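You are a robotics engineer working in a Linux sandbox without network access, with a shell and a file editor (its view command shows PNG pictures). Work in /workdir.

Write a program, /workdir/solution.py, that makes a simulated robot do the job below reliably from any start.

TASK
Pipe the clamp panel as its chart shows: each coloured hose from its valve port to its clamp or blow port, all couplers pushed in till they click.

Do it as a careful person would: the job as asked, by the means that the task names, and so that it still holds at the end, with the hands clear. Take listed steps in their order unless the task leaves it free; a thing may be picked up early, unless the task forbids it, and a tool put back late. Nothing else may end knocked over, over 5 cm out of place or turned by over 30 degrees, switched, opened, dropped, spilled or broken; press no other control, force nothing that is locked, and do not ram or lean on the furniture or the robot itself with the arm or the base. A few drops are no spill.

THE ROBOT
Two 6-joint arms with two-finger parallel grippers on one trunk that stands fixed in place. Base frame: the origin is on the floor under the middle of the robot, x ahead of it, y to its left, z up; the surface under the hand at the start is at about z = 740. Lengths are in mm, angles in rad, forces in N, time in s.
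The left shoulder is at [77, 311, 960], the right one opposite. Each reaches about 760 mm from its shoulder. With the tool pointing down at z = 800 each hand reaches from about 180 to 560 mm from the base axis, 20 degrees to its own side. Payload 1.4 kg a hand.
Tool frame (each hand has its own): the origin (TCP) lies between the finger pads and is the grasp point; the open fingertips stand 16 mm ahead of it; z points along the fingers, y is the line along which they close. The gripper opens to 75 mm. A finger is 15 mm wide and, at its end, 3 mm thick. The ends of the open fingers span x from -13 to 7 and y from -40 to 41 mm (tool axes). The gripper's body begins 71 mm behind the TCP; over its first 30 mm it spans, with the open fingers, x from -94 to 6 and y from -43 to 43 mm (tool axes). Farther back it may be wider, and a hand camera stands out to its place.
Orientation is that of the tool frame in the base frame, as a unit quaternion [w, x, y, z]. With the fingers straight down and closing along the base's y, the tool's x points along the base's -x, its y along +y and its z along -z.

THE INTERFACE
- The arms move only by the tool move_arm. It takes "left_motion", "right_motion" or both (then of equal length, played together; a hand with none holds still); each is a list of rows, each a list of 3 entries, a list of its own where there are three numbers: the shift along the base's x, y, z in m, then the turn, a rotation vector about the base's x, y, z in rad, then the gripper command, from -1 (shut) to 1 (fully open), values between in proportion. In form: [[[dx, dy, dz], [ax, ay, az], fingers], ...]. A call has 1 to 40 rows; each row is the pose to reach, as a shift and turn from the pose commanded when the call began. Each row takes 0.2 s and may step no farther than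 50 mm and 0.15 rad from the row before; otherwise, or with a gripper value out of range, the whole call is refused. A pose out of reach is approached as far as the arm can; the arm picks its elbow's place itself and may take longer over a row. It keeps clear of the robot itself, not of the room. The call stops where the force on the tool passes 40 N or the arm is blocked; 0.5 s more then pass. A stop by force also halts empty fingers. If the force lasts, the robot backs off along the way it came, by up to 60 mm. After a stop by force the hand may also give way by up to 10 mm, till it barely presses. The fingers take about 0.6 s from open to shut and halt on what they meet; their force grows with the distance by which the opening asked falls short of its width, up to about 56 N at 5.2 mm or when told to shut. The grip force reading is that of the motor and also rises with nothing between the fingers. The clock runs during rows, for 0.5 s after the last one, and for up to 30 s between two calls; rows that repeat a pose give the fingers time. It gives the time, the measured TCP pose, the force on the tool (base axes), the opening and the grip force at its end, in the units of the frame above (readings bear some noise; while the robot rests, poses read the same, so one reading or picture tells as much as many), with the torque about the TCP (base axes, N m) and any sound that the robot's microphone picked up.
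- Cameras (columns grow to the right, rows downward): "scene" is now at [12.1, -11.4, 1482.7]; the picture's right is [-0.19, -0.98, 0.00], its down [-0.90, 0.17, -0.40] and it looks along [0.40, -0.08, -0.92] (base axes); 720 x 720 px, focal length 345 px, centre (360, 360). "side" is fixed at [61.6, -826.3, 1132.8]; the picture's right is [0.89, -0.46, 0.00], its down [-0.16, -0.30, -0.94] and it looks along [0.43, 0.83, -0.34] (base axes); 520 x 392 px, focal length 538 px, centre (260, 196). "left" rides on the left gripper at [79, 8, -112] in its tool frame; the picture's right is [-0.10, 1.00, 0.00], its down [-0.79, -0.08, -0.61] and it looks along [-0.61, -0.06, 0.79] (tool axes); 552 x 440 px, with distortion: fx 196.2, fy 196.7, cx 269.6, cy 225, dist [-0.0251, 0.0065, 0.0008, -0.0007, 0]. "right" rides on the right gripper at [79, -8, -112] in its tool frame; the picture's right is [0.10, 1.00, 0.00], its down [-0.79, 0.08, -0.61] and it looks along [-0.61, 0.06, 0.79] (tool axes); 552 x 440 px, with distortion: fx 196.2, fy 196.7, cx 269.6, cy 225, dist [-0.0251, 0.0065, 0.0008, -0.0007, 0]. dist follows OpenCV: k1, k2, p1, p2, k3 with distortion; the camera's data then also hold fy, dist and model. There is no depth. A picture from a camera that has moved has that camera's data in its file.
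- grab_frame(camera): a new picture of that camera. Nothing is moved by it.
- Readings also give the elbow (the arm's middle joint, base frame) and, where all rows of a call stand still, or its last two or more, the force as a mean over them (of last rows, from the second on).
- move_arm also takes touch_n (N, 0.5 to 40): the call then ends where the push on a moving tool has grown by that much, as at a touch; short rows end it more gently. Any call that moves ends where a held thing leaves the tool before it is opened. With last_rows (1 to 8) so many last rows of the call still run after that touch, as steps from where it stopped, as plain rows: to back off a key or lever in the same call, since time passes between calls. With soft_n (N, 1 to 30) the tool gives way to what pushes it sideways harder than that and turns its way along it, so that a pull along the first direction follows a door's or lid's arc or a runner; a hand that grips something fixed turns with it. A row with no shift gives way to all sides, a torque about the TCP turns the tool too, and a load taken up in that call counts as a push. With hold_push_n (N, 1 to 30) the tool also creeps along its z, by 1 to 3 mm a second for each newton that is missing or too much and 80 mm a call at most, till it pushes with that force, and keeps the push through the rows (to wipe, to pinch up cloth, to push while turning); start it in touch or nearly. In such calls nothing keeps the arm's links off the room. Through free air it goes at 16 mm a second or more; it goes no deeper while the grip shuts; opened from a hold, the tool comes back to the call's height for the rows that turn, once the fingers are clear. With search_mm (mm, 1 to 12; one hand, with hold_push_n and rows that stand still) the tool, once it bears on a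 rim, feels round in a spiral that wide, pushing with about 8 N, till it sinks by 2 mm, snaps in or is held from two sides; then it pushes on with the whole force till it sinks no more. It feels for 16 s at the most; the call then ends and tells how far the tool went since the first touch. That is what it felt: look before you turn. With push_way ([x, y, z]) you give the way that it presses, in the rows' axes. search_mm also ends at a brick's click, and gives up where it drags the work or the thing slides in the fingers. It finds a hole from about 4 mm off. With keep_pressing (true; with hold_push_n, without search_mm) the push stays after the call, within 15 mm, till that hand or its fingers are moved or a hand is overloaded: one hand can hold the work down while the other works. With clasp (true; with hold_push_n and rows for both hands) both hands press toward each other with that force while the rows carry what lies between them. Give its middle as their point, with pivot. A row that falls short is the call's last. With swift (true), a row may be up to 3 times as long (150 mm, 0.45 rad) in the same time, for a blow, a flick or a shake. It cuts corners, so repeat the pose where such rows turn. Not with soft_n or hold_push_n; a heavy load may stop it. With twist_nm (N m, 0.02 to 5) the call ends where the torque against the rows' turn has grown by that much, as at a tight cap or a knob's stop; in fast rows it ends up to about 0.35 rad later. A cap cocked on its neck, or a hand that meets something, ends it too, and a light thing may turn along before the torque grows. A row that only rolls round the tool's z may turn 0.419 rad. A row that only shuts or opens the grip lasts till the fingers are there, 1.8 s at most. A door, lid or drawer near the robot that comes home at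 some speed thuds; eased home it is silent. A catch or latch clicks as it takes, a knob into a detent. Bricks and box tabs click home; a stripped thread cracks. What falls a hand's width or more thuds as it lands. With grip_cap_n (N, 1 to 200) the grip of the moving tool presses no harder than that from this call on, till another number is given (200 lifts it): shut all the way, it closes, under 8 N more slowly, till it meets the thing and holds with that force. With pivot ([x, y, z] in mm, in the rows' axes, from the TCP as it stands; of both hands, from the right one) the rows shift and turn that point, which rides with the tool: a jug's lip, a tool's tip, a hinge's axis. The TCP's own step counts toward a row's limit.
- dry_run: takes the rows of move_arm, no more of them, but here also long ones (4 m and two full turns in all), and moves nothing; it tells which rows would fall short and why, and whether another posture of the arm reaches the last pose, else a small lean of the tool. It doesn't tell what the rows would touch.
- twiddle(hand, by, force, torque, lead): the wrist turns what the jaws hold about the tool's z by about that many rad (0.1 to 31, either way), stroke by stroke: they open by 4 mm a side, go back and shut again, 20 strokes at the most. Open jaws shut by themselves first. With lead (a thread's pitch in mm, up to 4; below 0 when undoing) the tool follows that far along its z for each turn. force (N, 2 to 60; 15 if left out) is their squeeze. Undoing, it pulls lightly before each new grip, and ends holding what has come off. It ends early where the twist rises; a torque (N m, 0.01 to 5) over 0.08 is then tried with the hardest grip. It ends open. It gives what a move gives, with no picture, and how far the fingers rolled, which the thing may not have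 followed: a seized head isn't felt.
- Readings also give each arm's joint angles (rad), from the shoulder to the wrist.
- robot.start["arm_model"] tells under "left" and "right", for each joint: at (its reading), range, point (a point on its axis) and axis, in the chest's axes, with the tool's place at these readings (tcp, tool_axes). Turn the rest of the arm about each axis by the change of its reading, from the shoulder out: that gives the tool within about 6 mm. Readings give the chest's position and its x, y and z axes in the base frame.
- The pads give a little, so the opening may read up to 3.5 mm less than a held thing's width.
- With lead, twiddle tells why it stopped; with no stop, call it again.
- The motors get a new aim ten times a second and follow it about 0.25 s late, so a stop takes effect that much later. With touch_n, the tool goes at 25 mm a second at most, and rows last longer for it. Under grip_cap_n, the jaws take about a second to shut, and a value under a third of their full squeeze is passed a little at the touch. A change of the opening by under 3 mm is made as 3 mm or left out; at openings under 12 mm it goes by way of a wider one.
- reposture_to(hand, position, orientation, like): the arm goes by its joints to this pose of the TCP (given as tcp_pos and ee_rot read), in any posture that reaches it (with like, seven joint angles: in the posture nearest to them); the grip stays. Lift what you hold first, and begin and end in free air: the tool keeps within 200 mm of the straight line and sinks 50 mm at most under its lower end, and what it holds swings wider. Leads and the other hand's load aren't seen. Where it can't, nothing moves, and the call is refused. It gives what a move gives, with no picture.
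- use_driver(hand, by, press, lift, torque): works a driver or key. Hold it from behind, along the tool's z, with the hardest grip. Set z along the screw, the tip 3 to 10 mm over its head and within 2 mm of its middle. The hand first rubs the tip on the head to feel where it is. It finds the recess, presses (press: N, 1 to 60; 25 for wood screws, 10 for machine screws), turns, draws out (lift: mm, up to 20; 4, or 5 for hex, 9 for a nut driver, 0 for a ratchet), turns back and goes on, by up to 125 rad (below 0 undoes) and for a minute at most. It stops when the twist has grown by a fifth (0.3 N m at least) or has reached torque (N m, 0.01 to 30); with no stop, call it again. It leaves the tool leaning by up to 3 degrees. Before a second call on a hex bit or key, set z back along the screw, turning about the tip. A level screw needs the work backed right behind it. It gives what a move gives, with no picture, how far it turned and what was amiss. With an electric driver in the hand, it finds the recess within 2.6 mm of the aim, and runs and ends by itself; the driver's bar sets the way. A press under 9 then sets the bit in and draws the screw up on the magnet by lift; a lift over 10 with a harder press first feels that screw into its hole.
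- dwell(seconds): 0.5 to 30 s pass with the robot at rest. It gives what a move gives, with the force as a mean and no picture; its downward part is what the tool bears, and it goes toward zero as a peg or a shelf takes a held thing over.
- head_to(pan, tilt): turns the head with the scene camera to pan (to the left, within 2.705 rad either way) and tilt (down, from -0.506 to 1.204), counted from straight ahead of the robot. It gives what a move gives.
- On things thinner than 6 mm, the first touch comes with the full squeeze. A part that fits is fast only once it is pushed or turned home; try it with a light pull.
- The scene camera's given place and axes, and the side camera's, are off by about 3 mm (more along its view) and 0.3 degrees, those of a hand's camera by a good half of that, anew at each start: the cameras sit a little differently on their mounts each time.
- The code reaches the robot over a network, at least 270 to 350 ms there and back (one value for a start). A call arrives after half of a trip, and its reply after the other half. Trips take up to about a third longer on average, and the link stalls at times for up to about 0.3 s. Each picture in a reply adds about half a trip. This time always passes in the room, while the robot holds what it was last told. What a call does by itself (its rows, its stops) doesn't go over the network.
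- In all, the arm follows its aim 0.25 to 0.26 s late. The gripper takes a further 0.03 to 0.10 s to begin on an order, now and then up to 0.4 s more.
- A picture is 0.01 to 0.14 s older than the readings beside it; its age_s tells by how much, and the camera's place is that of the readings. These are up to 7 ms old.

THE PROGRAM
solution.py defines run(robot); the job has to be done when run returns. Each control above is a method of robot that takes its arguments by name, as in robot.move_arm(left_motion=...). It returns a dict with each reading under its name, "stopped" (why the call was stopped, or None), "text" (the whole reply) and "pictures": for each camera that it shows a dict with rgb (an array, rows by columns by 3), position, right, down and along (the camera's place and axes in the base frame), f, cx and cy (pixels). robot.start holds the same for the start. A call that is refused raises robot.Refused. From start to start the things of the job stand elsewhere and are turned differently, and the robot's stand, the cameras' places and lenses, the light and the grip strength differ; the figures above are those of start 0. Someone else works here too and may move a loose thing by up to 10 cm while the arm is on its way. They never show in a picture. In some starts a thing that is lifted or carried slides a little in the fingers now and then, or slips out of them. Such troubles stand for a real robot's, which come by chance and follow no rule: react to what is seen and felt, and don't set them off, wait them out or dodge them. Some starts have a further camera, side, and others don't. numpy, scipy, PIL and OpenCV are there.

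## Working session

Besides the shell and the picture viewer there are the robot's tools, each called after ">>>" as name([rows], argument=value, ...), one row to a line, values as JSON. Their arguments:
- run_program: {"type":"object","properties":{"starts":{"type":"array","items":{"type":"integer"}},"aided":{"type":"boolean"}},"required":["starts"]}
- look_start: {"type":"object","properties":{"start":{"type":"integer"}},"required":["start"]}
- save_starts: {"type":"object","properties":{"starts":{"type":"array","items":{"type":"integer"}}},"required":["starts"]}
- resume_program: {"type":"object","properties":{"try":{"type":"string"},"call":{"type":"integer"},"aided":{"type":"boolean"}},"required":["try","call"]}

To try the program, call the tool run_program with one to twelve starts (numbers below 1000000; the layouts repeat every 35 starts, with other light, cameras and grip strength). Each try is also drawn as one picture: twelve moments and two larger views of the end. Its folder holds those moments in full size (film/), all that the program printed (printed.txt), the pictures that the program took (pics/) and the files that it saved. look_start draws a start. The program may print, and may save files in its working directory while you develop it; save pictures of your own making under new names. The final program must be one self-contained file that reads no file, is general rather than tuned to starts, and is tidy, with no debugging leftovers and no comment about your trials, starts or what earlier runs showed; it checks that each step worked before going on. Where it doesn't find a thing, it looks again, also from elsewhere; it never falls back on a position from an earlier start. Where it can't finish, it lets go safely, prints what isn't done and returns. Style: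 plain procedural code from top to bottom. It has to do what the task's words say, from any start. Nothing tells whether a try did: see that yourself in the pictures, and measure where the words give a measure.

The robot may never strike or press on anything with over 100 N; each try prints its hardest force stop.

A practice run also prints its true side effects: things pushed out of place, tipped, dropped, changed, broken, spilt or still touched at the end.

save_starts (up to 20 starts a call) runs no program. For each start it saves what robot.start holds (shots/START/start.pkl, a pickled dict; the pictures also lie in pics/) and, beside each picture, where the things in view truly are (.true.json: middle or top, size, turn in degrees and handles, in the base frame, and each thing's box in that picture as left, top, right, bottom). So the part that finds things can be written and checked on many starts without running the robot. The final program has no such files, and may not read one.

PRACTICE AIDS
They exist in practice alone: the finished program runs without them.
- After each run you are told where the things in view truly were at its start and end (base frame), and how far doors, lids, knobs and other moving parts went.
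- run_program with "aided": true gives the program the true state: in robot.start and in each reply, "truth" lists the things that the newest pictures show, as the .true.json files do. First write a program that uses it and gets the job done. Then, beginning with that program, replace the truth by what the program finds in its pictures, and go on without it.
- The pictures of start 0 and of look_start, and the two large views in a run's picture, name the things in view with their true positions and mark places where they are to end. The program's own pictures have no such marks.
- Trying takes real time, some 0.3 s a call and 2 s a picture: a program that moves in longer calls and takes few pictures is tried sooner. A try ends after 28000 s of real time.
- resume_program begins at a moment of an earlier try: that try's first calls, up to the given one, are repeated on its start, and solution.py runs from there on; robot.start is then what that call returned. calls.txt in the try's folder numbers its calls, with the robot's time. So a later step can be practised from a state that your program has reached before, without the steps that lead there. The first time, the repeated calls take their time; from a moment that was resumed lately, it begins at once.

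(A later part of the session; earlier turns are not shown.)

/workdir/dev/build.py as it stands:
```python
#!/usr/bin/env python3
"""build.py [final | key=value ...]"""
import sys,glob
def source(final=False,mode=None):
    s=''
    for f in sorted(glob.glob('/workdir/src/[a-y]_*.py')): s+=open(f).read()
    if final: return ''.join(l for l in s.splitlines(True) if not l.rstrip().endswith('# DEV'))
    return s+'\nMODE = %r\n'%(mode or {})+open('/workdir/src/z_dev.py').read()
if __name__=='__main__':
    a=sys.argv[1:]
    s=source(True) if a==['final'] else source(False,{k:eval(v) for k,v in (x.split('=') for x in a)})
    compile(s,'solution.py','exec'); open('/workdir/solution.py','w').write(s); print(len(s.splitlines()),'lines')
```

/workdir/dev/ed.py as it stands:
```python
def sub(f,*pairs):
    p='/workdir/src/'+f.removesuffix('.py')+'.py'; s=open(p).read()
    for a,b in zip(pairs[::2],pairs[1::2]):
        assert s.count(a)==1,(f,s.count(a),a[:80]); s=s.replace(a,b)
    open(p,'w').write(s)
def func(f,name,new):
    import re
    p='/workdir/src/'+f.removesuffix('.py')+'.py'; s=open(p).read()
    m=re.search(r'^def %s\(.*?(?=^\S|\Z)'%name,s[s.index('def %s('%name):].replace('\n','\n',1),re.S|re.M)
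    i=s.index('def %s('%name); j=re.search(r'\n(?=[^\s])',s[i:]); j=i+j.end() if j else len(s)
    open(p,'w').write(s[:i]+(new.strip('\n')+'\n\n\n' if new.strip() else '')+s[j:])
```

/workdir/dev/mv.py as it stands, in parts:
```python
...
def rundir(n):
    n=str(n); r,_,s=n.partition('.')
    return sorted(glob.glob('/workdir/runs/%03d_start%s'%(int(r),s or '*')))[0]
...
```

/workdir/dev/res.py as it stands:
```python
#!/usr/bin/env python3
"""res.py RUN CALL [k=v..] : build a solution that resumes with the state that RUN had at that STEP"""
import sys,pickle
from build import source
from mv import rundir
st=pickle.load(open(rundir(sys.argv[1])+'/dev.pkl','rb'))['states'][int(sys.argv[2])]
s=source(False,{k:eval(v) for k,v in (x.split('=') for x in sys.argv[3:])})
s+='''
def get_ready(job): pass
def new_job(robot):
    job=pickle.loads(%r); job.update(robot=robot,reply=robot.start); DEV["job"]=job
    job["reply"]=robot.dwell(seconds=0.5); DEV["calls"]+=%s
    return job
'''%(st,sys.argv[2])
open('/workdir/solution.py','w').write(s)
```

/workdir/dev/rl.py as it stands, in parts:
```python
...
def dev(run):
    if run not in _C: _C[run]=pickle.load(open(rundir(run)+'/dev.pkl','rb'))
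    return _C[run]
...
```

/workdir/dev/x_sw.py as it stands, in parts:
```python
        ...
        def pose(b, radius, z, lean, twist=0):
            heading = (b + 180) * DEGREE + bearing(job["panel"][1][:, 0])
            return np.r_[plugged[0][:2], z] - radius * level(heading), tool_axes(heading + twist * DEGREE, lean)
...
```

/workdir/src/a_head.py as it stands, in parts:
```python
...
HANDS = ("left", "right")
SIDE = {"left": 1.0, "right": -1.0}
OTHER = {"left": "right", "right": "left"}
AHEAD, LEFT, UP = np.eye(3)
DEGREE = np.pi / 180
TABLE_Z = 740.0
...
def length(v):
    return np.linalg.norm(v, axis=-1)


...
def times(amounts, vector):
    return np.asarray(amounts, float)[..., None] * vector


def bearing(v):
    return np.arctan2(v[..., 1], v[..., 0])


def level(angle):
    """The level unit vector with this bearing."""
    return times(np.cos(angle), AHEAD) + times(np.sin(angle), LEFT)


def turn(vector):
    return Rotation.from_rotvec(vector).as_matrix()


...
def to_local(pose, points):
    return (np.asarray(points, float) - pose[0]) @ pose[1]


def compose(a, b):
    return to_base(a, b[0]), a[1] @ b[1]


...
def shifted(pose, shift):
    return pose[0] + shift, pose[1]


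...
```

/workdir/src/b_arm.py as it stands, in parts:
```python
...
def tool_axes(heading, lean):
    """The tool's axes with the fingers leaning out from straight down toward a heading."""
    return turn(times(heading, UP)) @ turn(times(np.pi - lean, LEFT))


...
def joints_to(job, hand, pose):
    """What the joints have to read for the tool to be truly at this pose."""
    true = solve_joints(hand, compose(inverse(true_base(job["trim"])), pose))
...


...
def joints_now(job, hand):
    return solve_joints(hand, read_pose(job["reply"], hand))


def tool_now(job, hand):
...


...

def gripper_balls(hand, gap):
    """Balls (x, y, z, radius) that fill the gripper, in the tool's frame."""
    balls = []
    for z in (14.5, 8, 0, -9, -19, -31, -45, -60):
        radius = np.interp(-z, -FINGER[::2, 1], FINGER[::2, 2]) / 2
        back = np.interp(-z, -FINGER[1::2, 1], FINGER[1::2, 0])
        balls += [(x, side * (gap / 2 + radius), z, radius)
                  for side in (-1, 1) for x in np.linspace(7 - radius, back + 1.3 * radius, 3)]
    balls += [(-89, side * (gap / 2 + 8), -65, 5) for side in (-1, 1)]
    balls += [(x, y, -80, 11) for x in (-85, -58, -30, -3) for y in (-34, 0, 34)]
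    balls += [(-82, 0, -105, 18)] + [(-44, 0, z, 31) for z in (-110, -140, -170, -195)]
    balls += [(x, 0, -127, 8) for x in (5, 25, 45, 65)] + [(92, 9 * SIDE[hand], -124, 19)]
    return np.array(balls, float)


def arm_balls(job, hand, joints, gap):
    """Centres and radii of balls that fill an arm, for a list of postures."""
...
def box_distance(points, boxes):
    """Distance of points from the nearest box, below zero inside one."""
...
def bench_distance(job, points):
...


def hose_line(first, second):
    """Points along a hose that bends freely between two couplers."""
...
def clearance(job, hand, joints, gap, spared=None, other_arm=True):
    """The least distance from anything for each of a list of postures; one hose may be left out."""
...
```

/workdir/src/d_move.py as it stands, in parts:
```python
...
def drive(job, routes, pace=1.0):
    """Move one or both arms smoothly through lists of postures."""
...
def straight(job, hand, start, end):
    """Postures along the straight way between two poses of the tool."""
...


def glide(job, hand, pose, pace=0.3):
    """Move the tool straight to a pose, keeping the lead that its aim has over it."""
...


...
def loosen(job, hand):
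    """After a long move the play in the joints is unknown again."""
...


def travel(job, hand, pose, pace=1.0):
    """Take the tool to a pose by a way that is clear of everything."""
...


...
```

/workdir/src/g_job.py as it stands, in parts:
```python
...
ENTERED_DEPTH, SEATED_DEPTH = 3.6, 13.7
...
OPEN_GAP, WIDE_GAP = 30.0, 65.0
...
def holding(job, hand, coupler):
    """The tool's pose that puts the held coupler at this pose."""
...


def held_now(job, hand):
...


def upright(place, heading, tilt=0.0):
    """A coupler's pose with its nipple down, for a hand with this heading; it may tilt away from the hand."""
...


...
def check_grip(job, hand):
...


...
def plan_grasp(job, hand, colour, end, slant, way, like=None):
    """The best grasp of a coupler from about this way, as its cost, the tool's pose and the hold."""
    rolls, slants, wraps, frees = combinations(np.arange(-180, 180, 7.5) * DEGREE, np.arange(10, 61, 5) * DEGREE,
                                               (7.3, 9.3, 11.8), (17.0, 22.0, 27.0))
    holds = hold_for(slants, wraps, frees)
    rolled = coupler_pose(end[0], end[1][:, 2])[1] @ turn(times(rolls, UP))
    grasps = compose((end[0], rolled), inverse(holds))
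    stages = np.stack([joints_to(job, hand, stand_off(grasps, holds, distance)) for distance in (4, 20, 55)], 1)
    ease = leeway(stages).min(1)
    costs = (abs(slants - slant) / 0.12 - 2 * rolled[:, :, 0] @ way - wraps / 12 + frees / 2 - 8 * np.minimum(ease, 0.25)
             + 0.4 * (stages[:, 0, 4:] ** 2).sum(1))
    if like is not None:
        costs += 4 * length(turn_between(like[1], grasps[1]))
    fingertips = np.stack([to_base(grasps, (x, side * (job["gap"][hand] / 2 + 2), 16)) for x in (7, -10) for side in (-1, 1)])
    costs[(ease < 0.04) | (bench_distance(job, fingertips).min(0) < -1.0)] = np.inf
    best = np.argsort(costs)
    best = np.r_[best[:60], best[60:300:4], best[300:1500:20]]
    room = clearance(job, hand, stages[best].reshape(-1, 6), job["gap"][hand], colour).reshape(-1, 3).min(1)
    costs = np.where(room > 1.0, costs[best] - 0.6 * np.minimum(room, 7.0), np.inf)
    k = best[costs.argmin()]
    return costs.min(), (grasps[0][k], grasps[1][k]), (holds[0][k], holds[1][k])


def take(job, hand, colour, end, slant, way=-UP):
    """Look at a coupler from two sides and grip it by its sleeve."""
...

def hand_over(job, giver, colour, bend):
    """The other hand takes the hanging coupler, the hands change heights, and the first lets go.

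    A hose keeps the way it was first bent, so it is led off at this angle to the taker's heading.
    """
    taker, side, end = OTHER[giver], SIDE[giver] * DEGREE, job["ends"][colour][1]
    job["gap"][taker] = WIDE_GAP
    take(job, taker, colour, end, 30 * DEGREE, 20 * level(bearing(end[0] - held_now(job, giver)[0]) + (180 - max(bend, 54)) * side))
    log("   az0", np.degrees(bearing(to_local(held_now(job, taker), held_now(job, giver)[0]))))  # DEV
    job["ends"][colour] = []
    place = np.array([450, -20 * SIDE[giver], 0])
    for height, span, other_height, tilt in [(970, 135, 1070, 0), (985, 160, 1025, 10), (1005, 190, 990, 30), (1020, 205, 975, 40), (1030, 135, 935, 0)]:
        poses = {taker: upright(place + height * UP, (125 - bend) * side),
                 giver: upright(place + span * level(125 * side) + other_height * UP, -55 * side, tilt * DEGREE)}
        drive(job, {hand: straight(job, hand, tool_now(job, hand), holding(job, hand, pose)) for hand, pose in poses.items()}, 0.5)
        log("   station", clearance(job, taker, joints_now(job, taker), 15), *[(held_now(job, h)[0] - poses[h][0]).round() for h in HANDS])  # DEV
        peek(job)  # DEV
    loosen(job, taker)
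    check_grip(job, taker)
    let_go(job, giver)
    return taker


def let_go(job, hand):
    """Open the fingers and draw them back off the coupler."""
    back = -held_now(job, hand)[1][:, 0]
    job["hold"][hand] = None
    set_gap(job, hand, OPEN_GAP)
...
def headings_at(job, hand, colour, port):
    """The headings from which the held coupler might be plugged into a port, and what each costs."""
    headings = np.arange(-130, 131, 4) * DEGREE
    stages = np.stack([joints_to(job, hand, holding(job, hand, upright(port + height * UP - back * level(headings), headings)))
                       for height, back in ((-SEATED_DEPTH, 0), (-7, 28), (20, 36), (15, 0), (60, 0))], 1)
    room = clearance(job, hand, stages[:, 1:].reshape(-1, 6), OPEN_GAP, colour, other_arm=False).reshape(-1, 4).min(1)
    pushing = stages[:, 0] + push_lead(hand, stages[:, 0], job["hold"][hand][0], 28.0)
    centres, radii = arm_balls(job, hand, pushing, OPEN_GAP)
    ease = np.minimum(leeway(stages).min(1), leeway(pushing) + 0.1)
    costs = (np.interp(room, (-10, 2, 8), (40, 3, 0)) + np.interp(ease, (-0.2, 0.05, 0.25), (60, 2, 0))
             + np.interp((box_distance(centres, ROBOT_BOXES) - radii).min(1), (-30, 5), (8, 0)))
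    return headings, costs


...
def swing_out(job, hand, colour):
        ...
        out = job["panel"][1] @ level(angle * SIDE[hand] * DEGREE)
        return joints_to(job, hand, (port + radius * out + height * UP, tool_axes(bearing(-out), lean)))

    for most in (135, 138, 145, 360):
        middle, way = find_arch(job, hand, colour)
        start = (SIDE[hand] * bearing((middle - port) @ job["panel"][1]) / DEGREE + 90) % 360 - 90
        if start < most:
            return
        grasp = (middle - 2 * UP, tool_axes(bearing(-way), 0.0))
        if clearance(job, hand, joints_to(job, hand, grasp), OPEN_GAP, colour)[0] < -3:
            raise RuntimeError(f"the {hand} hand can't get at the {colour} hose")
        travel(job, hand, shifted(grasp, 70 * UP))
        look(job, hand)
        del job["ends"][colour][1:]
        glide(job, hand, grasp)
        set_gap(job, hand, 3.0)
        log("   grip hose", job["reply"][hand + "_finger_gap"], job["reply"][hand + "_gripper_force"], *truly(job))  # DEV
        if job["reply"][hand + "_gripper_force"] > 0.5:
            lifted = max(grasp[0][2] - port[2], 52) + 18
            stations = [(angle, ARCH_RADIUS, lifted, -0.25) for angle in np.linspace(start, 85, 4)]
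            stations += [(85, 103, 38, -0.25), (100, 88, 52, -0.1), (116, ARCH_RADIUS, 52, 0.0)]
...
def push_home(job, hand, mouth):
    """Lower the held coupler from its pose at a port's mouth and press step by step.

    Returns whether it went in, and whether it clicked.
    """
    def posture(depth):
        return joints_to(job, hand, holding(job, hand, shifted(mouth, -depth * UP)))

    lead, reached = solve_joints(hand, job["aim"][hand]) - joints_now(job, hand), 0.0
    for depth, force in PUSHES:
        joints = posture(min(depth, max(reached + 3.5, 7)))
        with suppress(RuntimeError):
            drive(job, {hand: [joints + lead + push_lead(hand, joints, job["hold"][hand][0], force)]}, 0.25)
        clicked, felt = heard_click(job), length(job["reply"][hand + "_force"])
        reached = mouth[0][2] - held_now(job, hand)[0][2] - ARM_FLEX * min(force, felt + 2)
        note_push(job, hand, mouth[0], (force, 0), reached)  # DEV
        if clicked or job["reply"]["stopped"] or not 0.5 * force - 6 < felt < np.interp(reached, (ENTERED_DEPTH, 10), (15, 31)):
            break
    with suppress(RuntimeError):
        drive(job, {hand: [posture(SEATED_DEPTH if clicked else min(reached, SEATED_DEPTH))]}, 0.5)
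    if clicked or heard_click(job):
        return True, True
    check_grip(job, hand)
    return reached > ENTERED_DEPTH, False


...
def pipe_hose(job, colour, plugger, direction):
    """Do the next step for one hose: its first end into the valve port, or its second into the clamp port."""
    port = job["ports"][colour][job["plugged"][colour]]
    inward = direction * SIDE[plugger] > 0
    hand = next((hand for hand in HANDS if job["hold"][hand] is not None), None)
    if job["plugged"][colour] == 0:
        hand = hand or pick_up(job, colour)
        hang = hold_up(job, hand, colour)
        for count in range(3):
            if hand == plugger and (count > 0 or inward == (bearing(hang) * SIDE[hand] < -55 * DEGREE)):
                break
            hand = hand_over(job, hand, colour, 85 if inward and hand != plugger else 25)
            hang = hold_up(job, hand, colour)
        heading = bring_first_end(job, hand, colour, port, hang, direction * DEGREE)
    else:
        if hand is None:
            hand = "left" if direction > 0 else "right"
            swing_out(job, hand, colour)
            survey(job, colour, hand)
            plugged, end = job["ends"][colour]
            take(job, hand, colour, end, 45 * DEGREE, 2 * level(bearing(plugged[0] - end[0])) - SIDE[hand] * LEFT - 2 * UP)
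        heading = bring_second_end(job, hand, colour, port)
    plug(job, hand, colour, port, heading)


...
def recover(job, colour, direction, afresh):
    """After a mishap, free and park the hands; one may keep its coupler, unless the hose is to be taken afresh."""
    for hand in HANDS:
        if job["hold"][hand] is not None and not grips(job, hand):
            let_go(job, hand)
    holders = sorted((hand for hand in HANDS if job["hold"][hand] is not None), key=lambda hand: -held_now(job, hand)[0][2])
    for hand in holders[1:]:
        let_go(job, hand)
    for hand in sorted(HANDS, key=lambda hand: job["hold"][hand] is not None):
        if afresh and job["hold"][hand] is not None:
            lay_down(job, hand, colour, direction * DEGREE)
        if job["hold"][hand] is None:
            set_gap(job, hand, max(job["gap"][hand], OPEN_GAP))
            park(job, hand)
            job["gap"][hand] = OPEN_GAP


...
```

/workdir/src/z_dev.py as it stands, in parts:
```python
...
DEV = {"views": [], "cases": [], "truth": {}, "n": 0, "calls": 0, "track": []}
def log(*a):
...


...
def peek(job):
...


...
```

```bash
cd /workdir/dev; cat > /tmp/e.py <<'E'
from ed import *
sub('g_job','(ENTERED_DEPTH, 10), (15, 31)','(ENTERED_DEPTH, 7), (15, 31)',
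'''    fingertips = np.stack(''','''    first = job["ends"][colour][0]
    if first is not end and first[1][2, 2] > 0.9:
        hose = (hose_line(first, end) - grasps[0][:, None]) @ grasps[1]
        costs += np.interp(box_distance(hose, [PALM]).min(1), (0, 27), (10, 0))
    fingertips = np.stack(''',
'''    """The best grasp of a coupler from about this way, as its cost, the tool's pose and the hold."""''',
'''    """The best grasp of a coupler from about this way, as its cost, the tool's pose and the hold.

    The palm keeps off an arching hose, which would tilt the coupler before the fingers shut.
    """''',
'''    pushing = stages[:, 0] +''','''    centres, radii = arm_balls(job, hand, stages[:, 0], 15)
    room = np.minimum(room, (bench_distance(job, centres) - radii)[:, radii > 6].min(1) - 3)
    pushing = stages[:, 0] +''')
sub('b_arm','''

def gripper_balls''','''PALM = ((-94, -43, -200), (6, 43, -71))


def gripper_balls''')
func('g_job','hand_over','''
def hand_over(job, giver, colour, bend):
    """The other hand takes the hanging coupler, the hands change heights, and the first lets go.

    A hose keeps much of the way it was first bent, so it is led off at this angle to the taker's heading.
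    """
    taker, side, end = OTHER[giver], SIDE[giver] * DEGREE, job["ends"][colour][1]
    job["gap"][taker], taken = WIDE_GAP, np.clip(bend, 54, 66)
    take(job, taker, colour, end, 30 * DEGREE, 20 * level(bearing(end[0] - held_now(job, giver)[0]) + (180 - taken) * side))
    log("   az0", np.degrees(bearing(to_local(held_now(job, taker), held_now(job, giver)[0]))))  # DEV
    job["ends"][colour] = []
    place = np.array([450, -20 * SIDE[giver], 0])
    for height, span, other_height, tilt, most in [(970, 135, 1070, 0, 75), (985, 160, 1025, 10, 95), (1005, 190, 990, 30, 180),
                                                   (1020, 205, 975, 40, 180), (1030, 135, 935, 0, 180)]:
        poses = {taker: upright(place + height * UP, (125 - min(bend, most)) * side),
                 giver: upright(place + span * level(125 * side) + other_height * UP, -55 * side, tilt * DEGREE)}
        drive(job, {hand: straight(job, hand, tool_now(job, hand), holding(job, hand, pose)) for hand, pose in poses.items()}, 0.5)
        log("   station", clearance(job, taker, joints_now(job, taker), 15), *[(held_now(job, h)[0] - poses[h][0]).round() for h in HANDS])  # DEV
        peek(job)  # DEV
        if sum(length(held_now(job, hand)[0] - pose[0]) for hand, pose in poses.items()) > 30:
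            let_go(job, taker)
            raise RuntimeError(f"the {colour} hose is taut between the hands")
    loosen(job, taker)
    check_grip(job, taker)
    let_go(job, giver)
    return taker
''')
sub('g_job','85 if inward','100 if inward')
E
PYTHONPATH=. python3 /tmp/e.py; grep -n -B3 -A3 "^PALM" ../src/b_arm.py; cat ../runs/0{35,48,49,50}_*/log.txt | grep station | python3 -c "
import sys,re,numpy as np
o=[]
for l in sys.stdin:
    n=[np.array(x.split(),float) for x in re.findall(r'\[([^\]]*)\]',l)]
    o.append((np.linalg.norm(n[1])+np.linalg.norm(n[2]),n[0][0]))
o=np.array(o); print(len(o),np.sort(o[:,0])[-14:].round(),np.sort(o[:,1])[:8])"
cat > t_g.py <<'E'
from ds import *
def state(r,k):
    job=pickle.loads(dev(r)['states'][k]); rep={'clock':0}
    for h in HANDS:
        p,R=job['aim'][h]; rep[h+'_tcp_pos']=p; rep[h+'_ee_rot']=np.roll(Rotation.from_matrix(R).as_quat(),1); rep[h+'_finger_gap']=max(job['gap'][h],14.5)
    job['reply']=rep; return job
def events(r,name):
    return [(int(l.split()[1][1:]),l.split()[3:]) for l in open(rundir(r)+'/log.txt') if len(l.split())>2 and l.split()[2]==name]
if __name__=='__main__':
  for r in ['50.%d'%k for k in (1,8,30,31,13,22)]:
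    for k,(hand,col) in events(r,'take'):
        job=state(r,k)
        if job['plugged'][col]!=1 or len(job['ends'][col])<2: continue
        plugged,end=job['ends'][col]
        cost,g,h=plan_grasp(job,hand,col,end,45*DEGREE,2 * level(bearing(plugged[0] - end[0])) - SIDE[hand] * LEFT - 2 * UP)
        job['hold'][hand]=h; H,C=headings_at(job,hand,col,job['ports'][col][1]); i=(C + 2 * abs(H + 85 * DEGREE * SIDE[hand])).argmin()
        print(r,col,'tilt %.0f cost %.1f slant %.0f d %.0f az %.0f heading %.0f c %.1f'%(np.degrees(np.arccos(end[1][2,2])),cost,np.degrees(np.arctan2(-h[1][2,2],-h[1][0,2])),box_distance(to_local(g,hose_line(plugged,end)),[PALM]).min(),np.degrees(bearing(to_local(compose(g,h),hose_line(plugged,end)[6]))),H[i]/DEGREE,C[i]))
E
python3 t_g.py
```

```text
120-# A finger's outline as x, z and thickness in the tool's frame.
121-FINGER = np.array([(7, 16, 3), (-10, 16, 3), (7, 0, 5.5), (-22, 0, 5.5), (7, -20, 10), (-40, -20, 10),
122-                   (7, -42, 18), (-57, -42, 18), (7, -70, 26), (-94, -62, 26)], float)
123:PALM = ((-94, -43, -200), (6, 43, -71))
124-
125-
126-def gripper_balls(hand, gap):
140 [ 12.  12.  12.  13.  13.  13.  16.  16.  26.  28.  56.  68. 104. 104.] [35.6 55.  58.  58.  58.  58.  58.  58. ]
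50.1 yellow tilt 48 cost -3.2 slant 30 d 28 az 12 heading -102 c 0.0
50.1 blue tilt 15 cost -4.4 slant 45 d 47 az -27 heading -90 c 0.1
50.1 green tilt 19 cost -4.9 slant 45 d 35 az -24 heading 90 c 0.0
50.1 black tilt 40 cost 4.3 slant 50 d 47 az -31 heading 90 c 0.0
50.1 black tilt 39 cost 7.4 slant 50 d 52 az -26 heading 90 c 0.0
50.1 red tilt 59 cost -3.3 slant 35 d 27 az -79 heading -98 c 0.0
50.8 yellow tilt 41 cost -3.7 slant 35 d 28 az 1 heading -102 c 0.0
50.8 yellow tilt 41 cost -3.7 slant 35 d 28 az 0 heading -102 c 0.0
50.8 blue tilt 8 cost -3.8 slant 45 d 49 az -19 heading -102 c 0.0
50.8 green tilt 43 cost -4.6 slant 40 d 30 az -43 heading 86 c 0.0
50.8 black tilt 12 cost -4.6 slant 45 d 43 az -21 heading 86 c 0.0
50.30 yellow tilt 46 cost -3.4 slant 35 d 26 az -1 heading -106 c 0.0
50.30 blue tilt 14 cost -4.6 slant 45 d 45 az -24 heading -106 c 0.0
50.30 green tilt 19 cost -4.9 slant 45 d 38 az -4 heading 106 c 0.0
50.30 black tilt 20 cost -4.6 slant 45 d 31 az -21 heading 102 c 0.4
50.30 red tilt 31 cost -5.4 slant 45 d 28 az -14 heading -106 c 0.0
50.31 yellow tilt 49 cost -3.1 slant 30 d 28 az -1 heading -110 c 0.0
50.31 blue tilt 16 cost -4.2 slant 45 d 44 az -35 heading -110 c 0.0
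50.31 green tilt 19 cost -5.0 slant 45 d 36 az -17 heading 102 c 0.0
50.31 black tilt 7 cost 1.5 slant 40 d 29 az -30 heading 110 c 0.0
50.31 black tilt 3 cost -2.3 slant 40 d 28 az -38 heading 110 c 0.0
50.31 black tilt 8 cost 1.8 slant 45 d 29 az -54 heading 106 c 0.0
50.31 black tilt 10 cost 1.9 slant 50 d 27 az -48 heading 102 c 0.1
50.31 black tilt 11 cost 1.4 slant 50 d 27 az -52 heading 102 c 0.1
50.31 black tilt 11 cost 0.6 slant 50 d 26 az -44 heading 102 c 0.1
50.13 yellow tilt 46 cost -3.2 slant 30 d 31 az 6 heading -102 c 0.0
50.13 blue tilt 14 cost -4.5 slant 45 d 45 az -25 heading -94 c 0.0
50.13 green tilt 19 cost -5.1 slant 45 d 35 az -21 heading 86 c 0.0
50.13 black tilt 22 cost -4.3 slant 45 d 32 az -30 heading 86 c 0.0
50.13 red tilt 47 cost -4.3 slant 45 d 26 az -40 heading -98 c 0.0
50.22 yellow tilt 48 cost -3.2 slant 30 d 29 az 1 heading -102 c 0.0
50.22 blue tilt 15 cost -4.6 slant 45 d 43 az -24 heading -86 c 0.0
50.22 green tilt 19 cost -4.9 slant 45 d 32 az -25 heading 86 c 0.1
50.22 black tilt 65 cost -2.6 slant 30 d 27 az 80 heading 94 c 0.0
50.22 red tilt 15 cost -4.3 slant 45 d 41 az 17 heading -90 c 0.0
```

```bash
cd /workdir/dev; cat > /tmp/e.py <<'E'
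from ed import *
sub('g_job','if first is not end and first[1][2, 2] > 0.9:','if first[1][2, 2] > 0.9:','for hand, pose in poses.items()) > 30:','for hand, pose in poses.items()) > 22:',
'''        grasp = (middle - 2 * UP, tool_axes(bearing(-way), 0.0))
        if clearance(job, hand, joints_to(job, hand, grasp), OPEN_GAP, colour)[0] < -3:
            raise RuntimeError(f"the {hand} hand can't get at the {colour} hose")
        travel(job, hand, shifted(grasp, 70 * UP))
''','''        leans = np.arange(0, 0.5, 0.1)
        choices = turn(times(leans * SIDE[hand], level(bearing(way)))) @ tool_axes(bearing(-way), 0.0)
        room = clearance(job, hand, joints_to(job, hand, (middle - 2 * UP, choices)), OPEN_GAP, colour)
        log("   room", room)  # DEV
        if room.max() < -6:
            return
        grasp = (middle - 2 * UP, choices[(np.minimum(room, 5) - 8 * leans).argmax()])
        travel(job, hand, shifted(grasp, -70 * grasp[1][:, 2]))
''',
'''    for hand in sorted(HANDS, key=lambda hand: job["hold"][hand] is not None):
''','''    for hand in holders[:1]:
        glide(job, hand, shifted(tool_now(job, hand), max(TABLE_Z + 70 - held_now(job, hand)[0][2], 0) * UP), 0.15)
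    for hand in sorted(HANDS, key=lambda hand: job["hold"][hand] is not None):
''')
E
PYTHONPATH=. python3 /tmp/e.py && python3 res.py 050.8 639 strict=1 && echo ok
```

```text
ok
```

>>> resume_program(try="050_start8", call=639, aided=true)

```text
start 8: the program ran to its end; ended at 1723 s after 97 calls; force stops 2, the hardest at 47 N; side effects: none; picture: runs/060_start8/film.png
truly, at the start (base frame, mm): red air hose middle [348.0, -211.0, 745.0]; red coupler middle [482.0, -169.0, 748.0], turned -74.0 degrees; red coupler middle [213.0, -246.0, 748.0], turned -74.0 degrees; blue air hose middle [434.0, 331.0, 745.0]; blue coupler middle [574.0, 319.0, 748.0], turned -94.0 degrees; blue coupler middle [294.0, 328.0, 748.0], turned -89.0 degrees; yellow air hose middle [345.0, -108.0, 745.0]; yellow coupler middle [485.0, -100.0, 748.0], turned -89.0 degrees; yellow coupler middle [205.0, -107.0, 748.0], turned -89.0 degrees; green air hose middle [393.0, 396.0, 745.0]; green coupler middle [533.0, 398.0, 748.0], turned -88.0 degrees; green coupler middle [253.0, 386.0, 748.0], turned -88.0 degrees; black air hose middle [334.0, 262.0, 748.0]; black coupler middle [464.0, 211.0, 756.0], turned -111.0 degrees; black coupler middle [201.0, 304.0, 748.0], turned -110.0 degrees; black knurled nut middle [290.0, -355.0, 748.0], turned -90.0 degrees
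truly, at the end (base frame, mm): red air hose middle [347.0, 191.0, 859.0]; red coupler middle [420.0, 180.0, 794.0], turned -69.0 degrees; red coupler middle [280.0, 202.0, 795.0], turned 97.0 degrees; blue air hose middle [345.0, 134.0, 859.0]; blue coupler middle [420.0, 135.0, 794.0], turned -117.0 degrees; blue coupler middle [280.0, 148.0, 794.0], turned 109.0 degrees; yellow air hose middle [345.0, 91.0, 862.0]; yellow coupler middle [280.0, 90.0, 794.0], turned 6.0 degrees; yellow coupler middle [420.0, 90.0, 794.0], turned 16.0 degrees; green air hose middle [354.0, 42.0, 857.0]; green coupler middle [420.0, 46.0, 794.0], turned -46.0 degrees; green coupler middle [280.0, 32.0, 794.0], turned -55.0 degrees; black air hose middle [348.0, -4.0, 859.0]; black coupler middle [420.0, 1.0, 794.0], turned -12.0 degrees; black coupler middle [280.0, -22.0, 794.0], turned -65.0 degrees; geared spindle middle [306.0, -435.0, 780.0], turned -90.0 degrees
All five hoses are fitted and have clicked in.
plugged {'red': 2, 'blue': 2, 'yellow': 2, 'green': 2, 'black': 2} clock 1723.2
```

```bash
cd /workdir/dev; ./lr 060 498 900 130 | grep -v seated
```

```text
c640 STEP red 1 [70 90 34] [0 0 10] [-39 158 1] [-3 -4 8]
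c640 swing_out left red
c643 arch [336.7 183.5 845.9] [179. 166. -26] [88 86] 85.0 [45]
c643 true [[350.0 189.0 835.0]]
c643 room [-5.1 -0.2 4.9 9.9 14.9]
c647 grip hose 4.4 13.6 [70 90 34] [0 0 10] [-40 161 1] [-3 -4 9]
c655 arch [388.4 262. 827.9] [111. 114. -23] [96 99] 98.0 [49]
c655 true [[389.0 259.0 819.0]]
c657 found red [-30 253 17] [109]
c659 found red [-28 257 9] [96 98]
c660 take left red
c662 case free [8] [52] moved [0.1 -0.9 -0.6][0 -1] ERR [-1.1 -0.5 1.6][6 2]
c664 case free [8 9] [51 50] moved [-0.3 -0.2 0.9][3 1] ERR [-0.8 -0.2 0.7][3 2]
c668 grip 14.8 51.2 [-0.7 0.4 32.4] [19.5 0. 27.8] [0.3 -0.6 -0.7]
c668 bring_second_end left red
c668 second -86.0 [1.1]
c671 plug left red
c674 case held [10 11] [44 22] 1 1 moved [-4.5 -0.1 -0.1][12 0] ERR [0.9 0.9 -0.8][-1 -3]
c677 case held [12 13] [43 26] 1 1 moved [6.4 -0.8 0.8][-11 1] ERR [-5.4 1.2 -1.1][11 -2]
c681 case held [14 15] [47 23] 1 1 moved [-5.1 0.2 0.4][11 -1] ERR [0.2 0.3 -1. ][-1 -2]
c687 case held [16 17] [46 27] 1 1 moved [5.2 -0.5 0.7][-10 1] ERR [-6. 0.7 -1.1][11 -1]
c692 push 1 0 reached -0.2 [0.2 -2.9] true [0 0 -1] 9 F [-0.7 1.3 6.7]
c693 push 8 0 reached 3.4 [0.6 -2.8] true [-0 -2 -5] 9 F [0.8 0.2 10.0]
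c694 push 14 0 reached 3.7 [0. -1.4] true [-0 -2 -6] 9 F [1.4 -8.6 6.4]
c695 push 18 0 reached 4.0 [-0.2 -0.8] true [-0 -2 -7] 9 F [1.4 -7.2 12.2]
c696 push 21 0 reached 3.1 [-0.1 -0.6] true [-0 -2 -7] 9 F [2.6 -4.4 18.1]
c701 push 1 0 reached 1.3 [-0.4 -1.1] true [-0.2 1.  -3. ] 10 F [-0.8 0.7 3.2]
c702 push 8 0 reached 3.5 [-0.6 -1. ] true [-0.2 -0.  -5. ] 9 F [-2.0 0.0 14.0]
c703 push 14 0 reached 4.3 [-0.4 0.7] true [-0.2 1.  -7. ] 10 F [0.9 0.7 16.0]
c704 push 18 0 reached 3.3 [-0.9 0.8] true [-0.2 1.  -7. ] 9 F [-0.8 -1.7 19.3]
c708 push 1 0 reached -0.5 [-0.7 -1.5] true [-0.8 2.  0. ] 9 F [-1.5 5.6 13.7]
c709 push 8 0 reached 0.8 [-3.1 -0.9] true [0.2 2.  0. ] 9 F [-2.6 8.0 26.8]
c713 push 1 0 reached 3.3 [-0.7 0.7] true [-0.4 3.  -4. ] 11 F [-1.1 0.9 3.8]
c714 push 8 0 reached 5.1 [-1. 1.8] true [-0.4 3.  -7. ] 10 F [-1.7 3.6 14.3]
c715 push 14 0 reached 5.8 [-2.9 2.1] true [-0.4 3.  -7. ] 10 F [-1.3 4.9 25.5]
c720 push 1 0 reached 1.6 [-0.4 -0.4] true [-0.4 5.  -3. ] 2 F [1.0 3.3 5.3]
c721 push 8 0 reached 6.7 [-0.1 1.9] true [-0.4 5.  -9. ] 3 F [-1.5 0.0 10.8]
c722 push 14 0 reached 7.3 [0.7 2.8] true [-0.4 6.  -10. ] 2 F [-0.1 -1.2 18.2]
c723 ! snap None
c723 push 18 0 reached 9.0 [1. 3.9] true [-0.4 6.  -12. ] 3 F [1.8 -1.7 16.7]
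```

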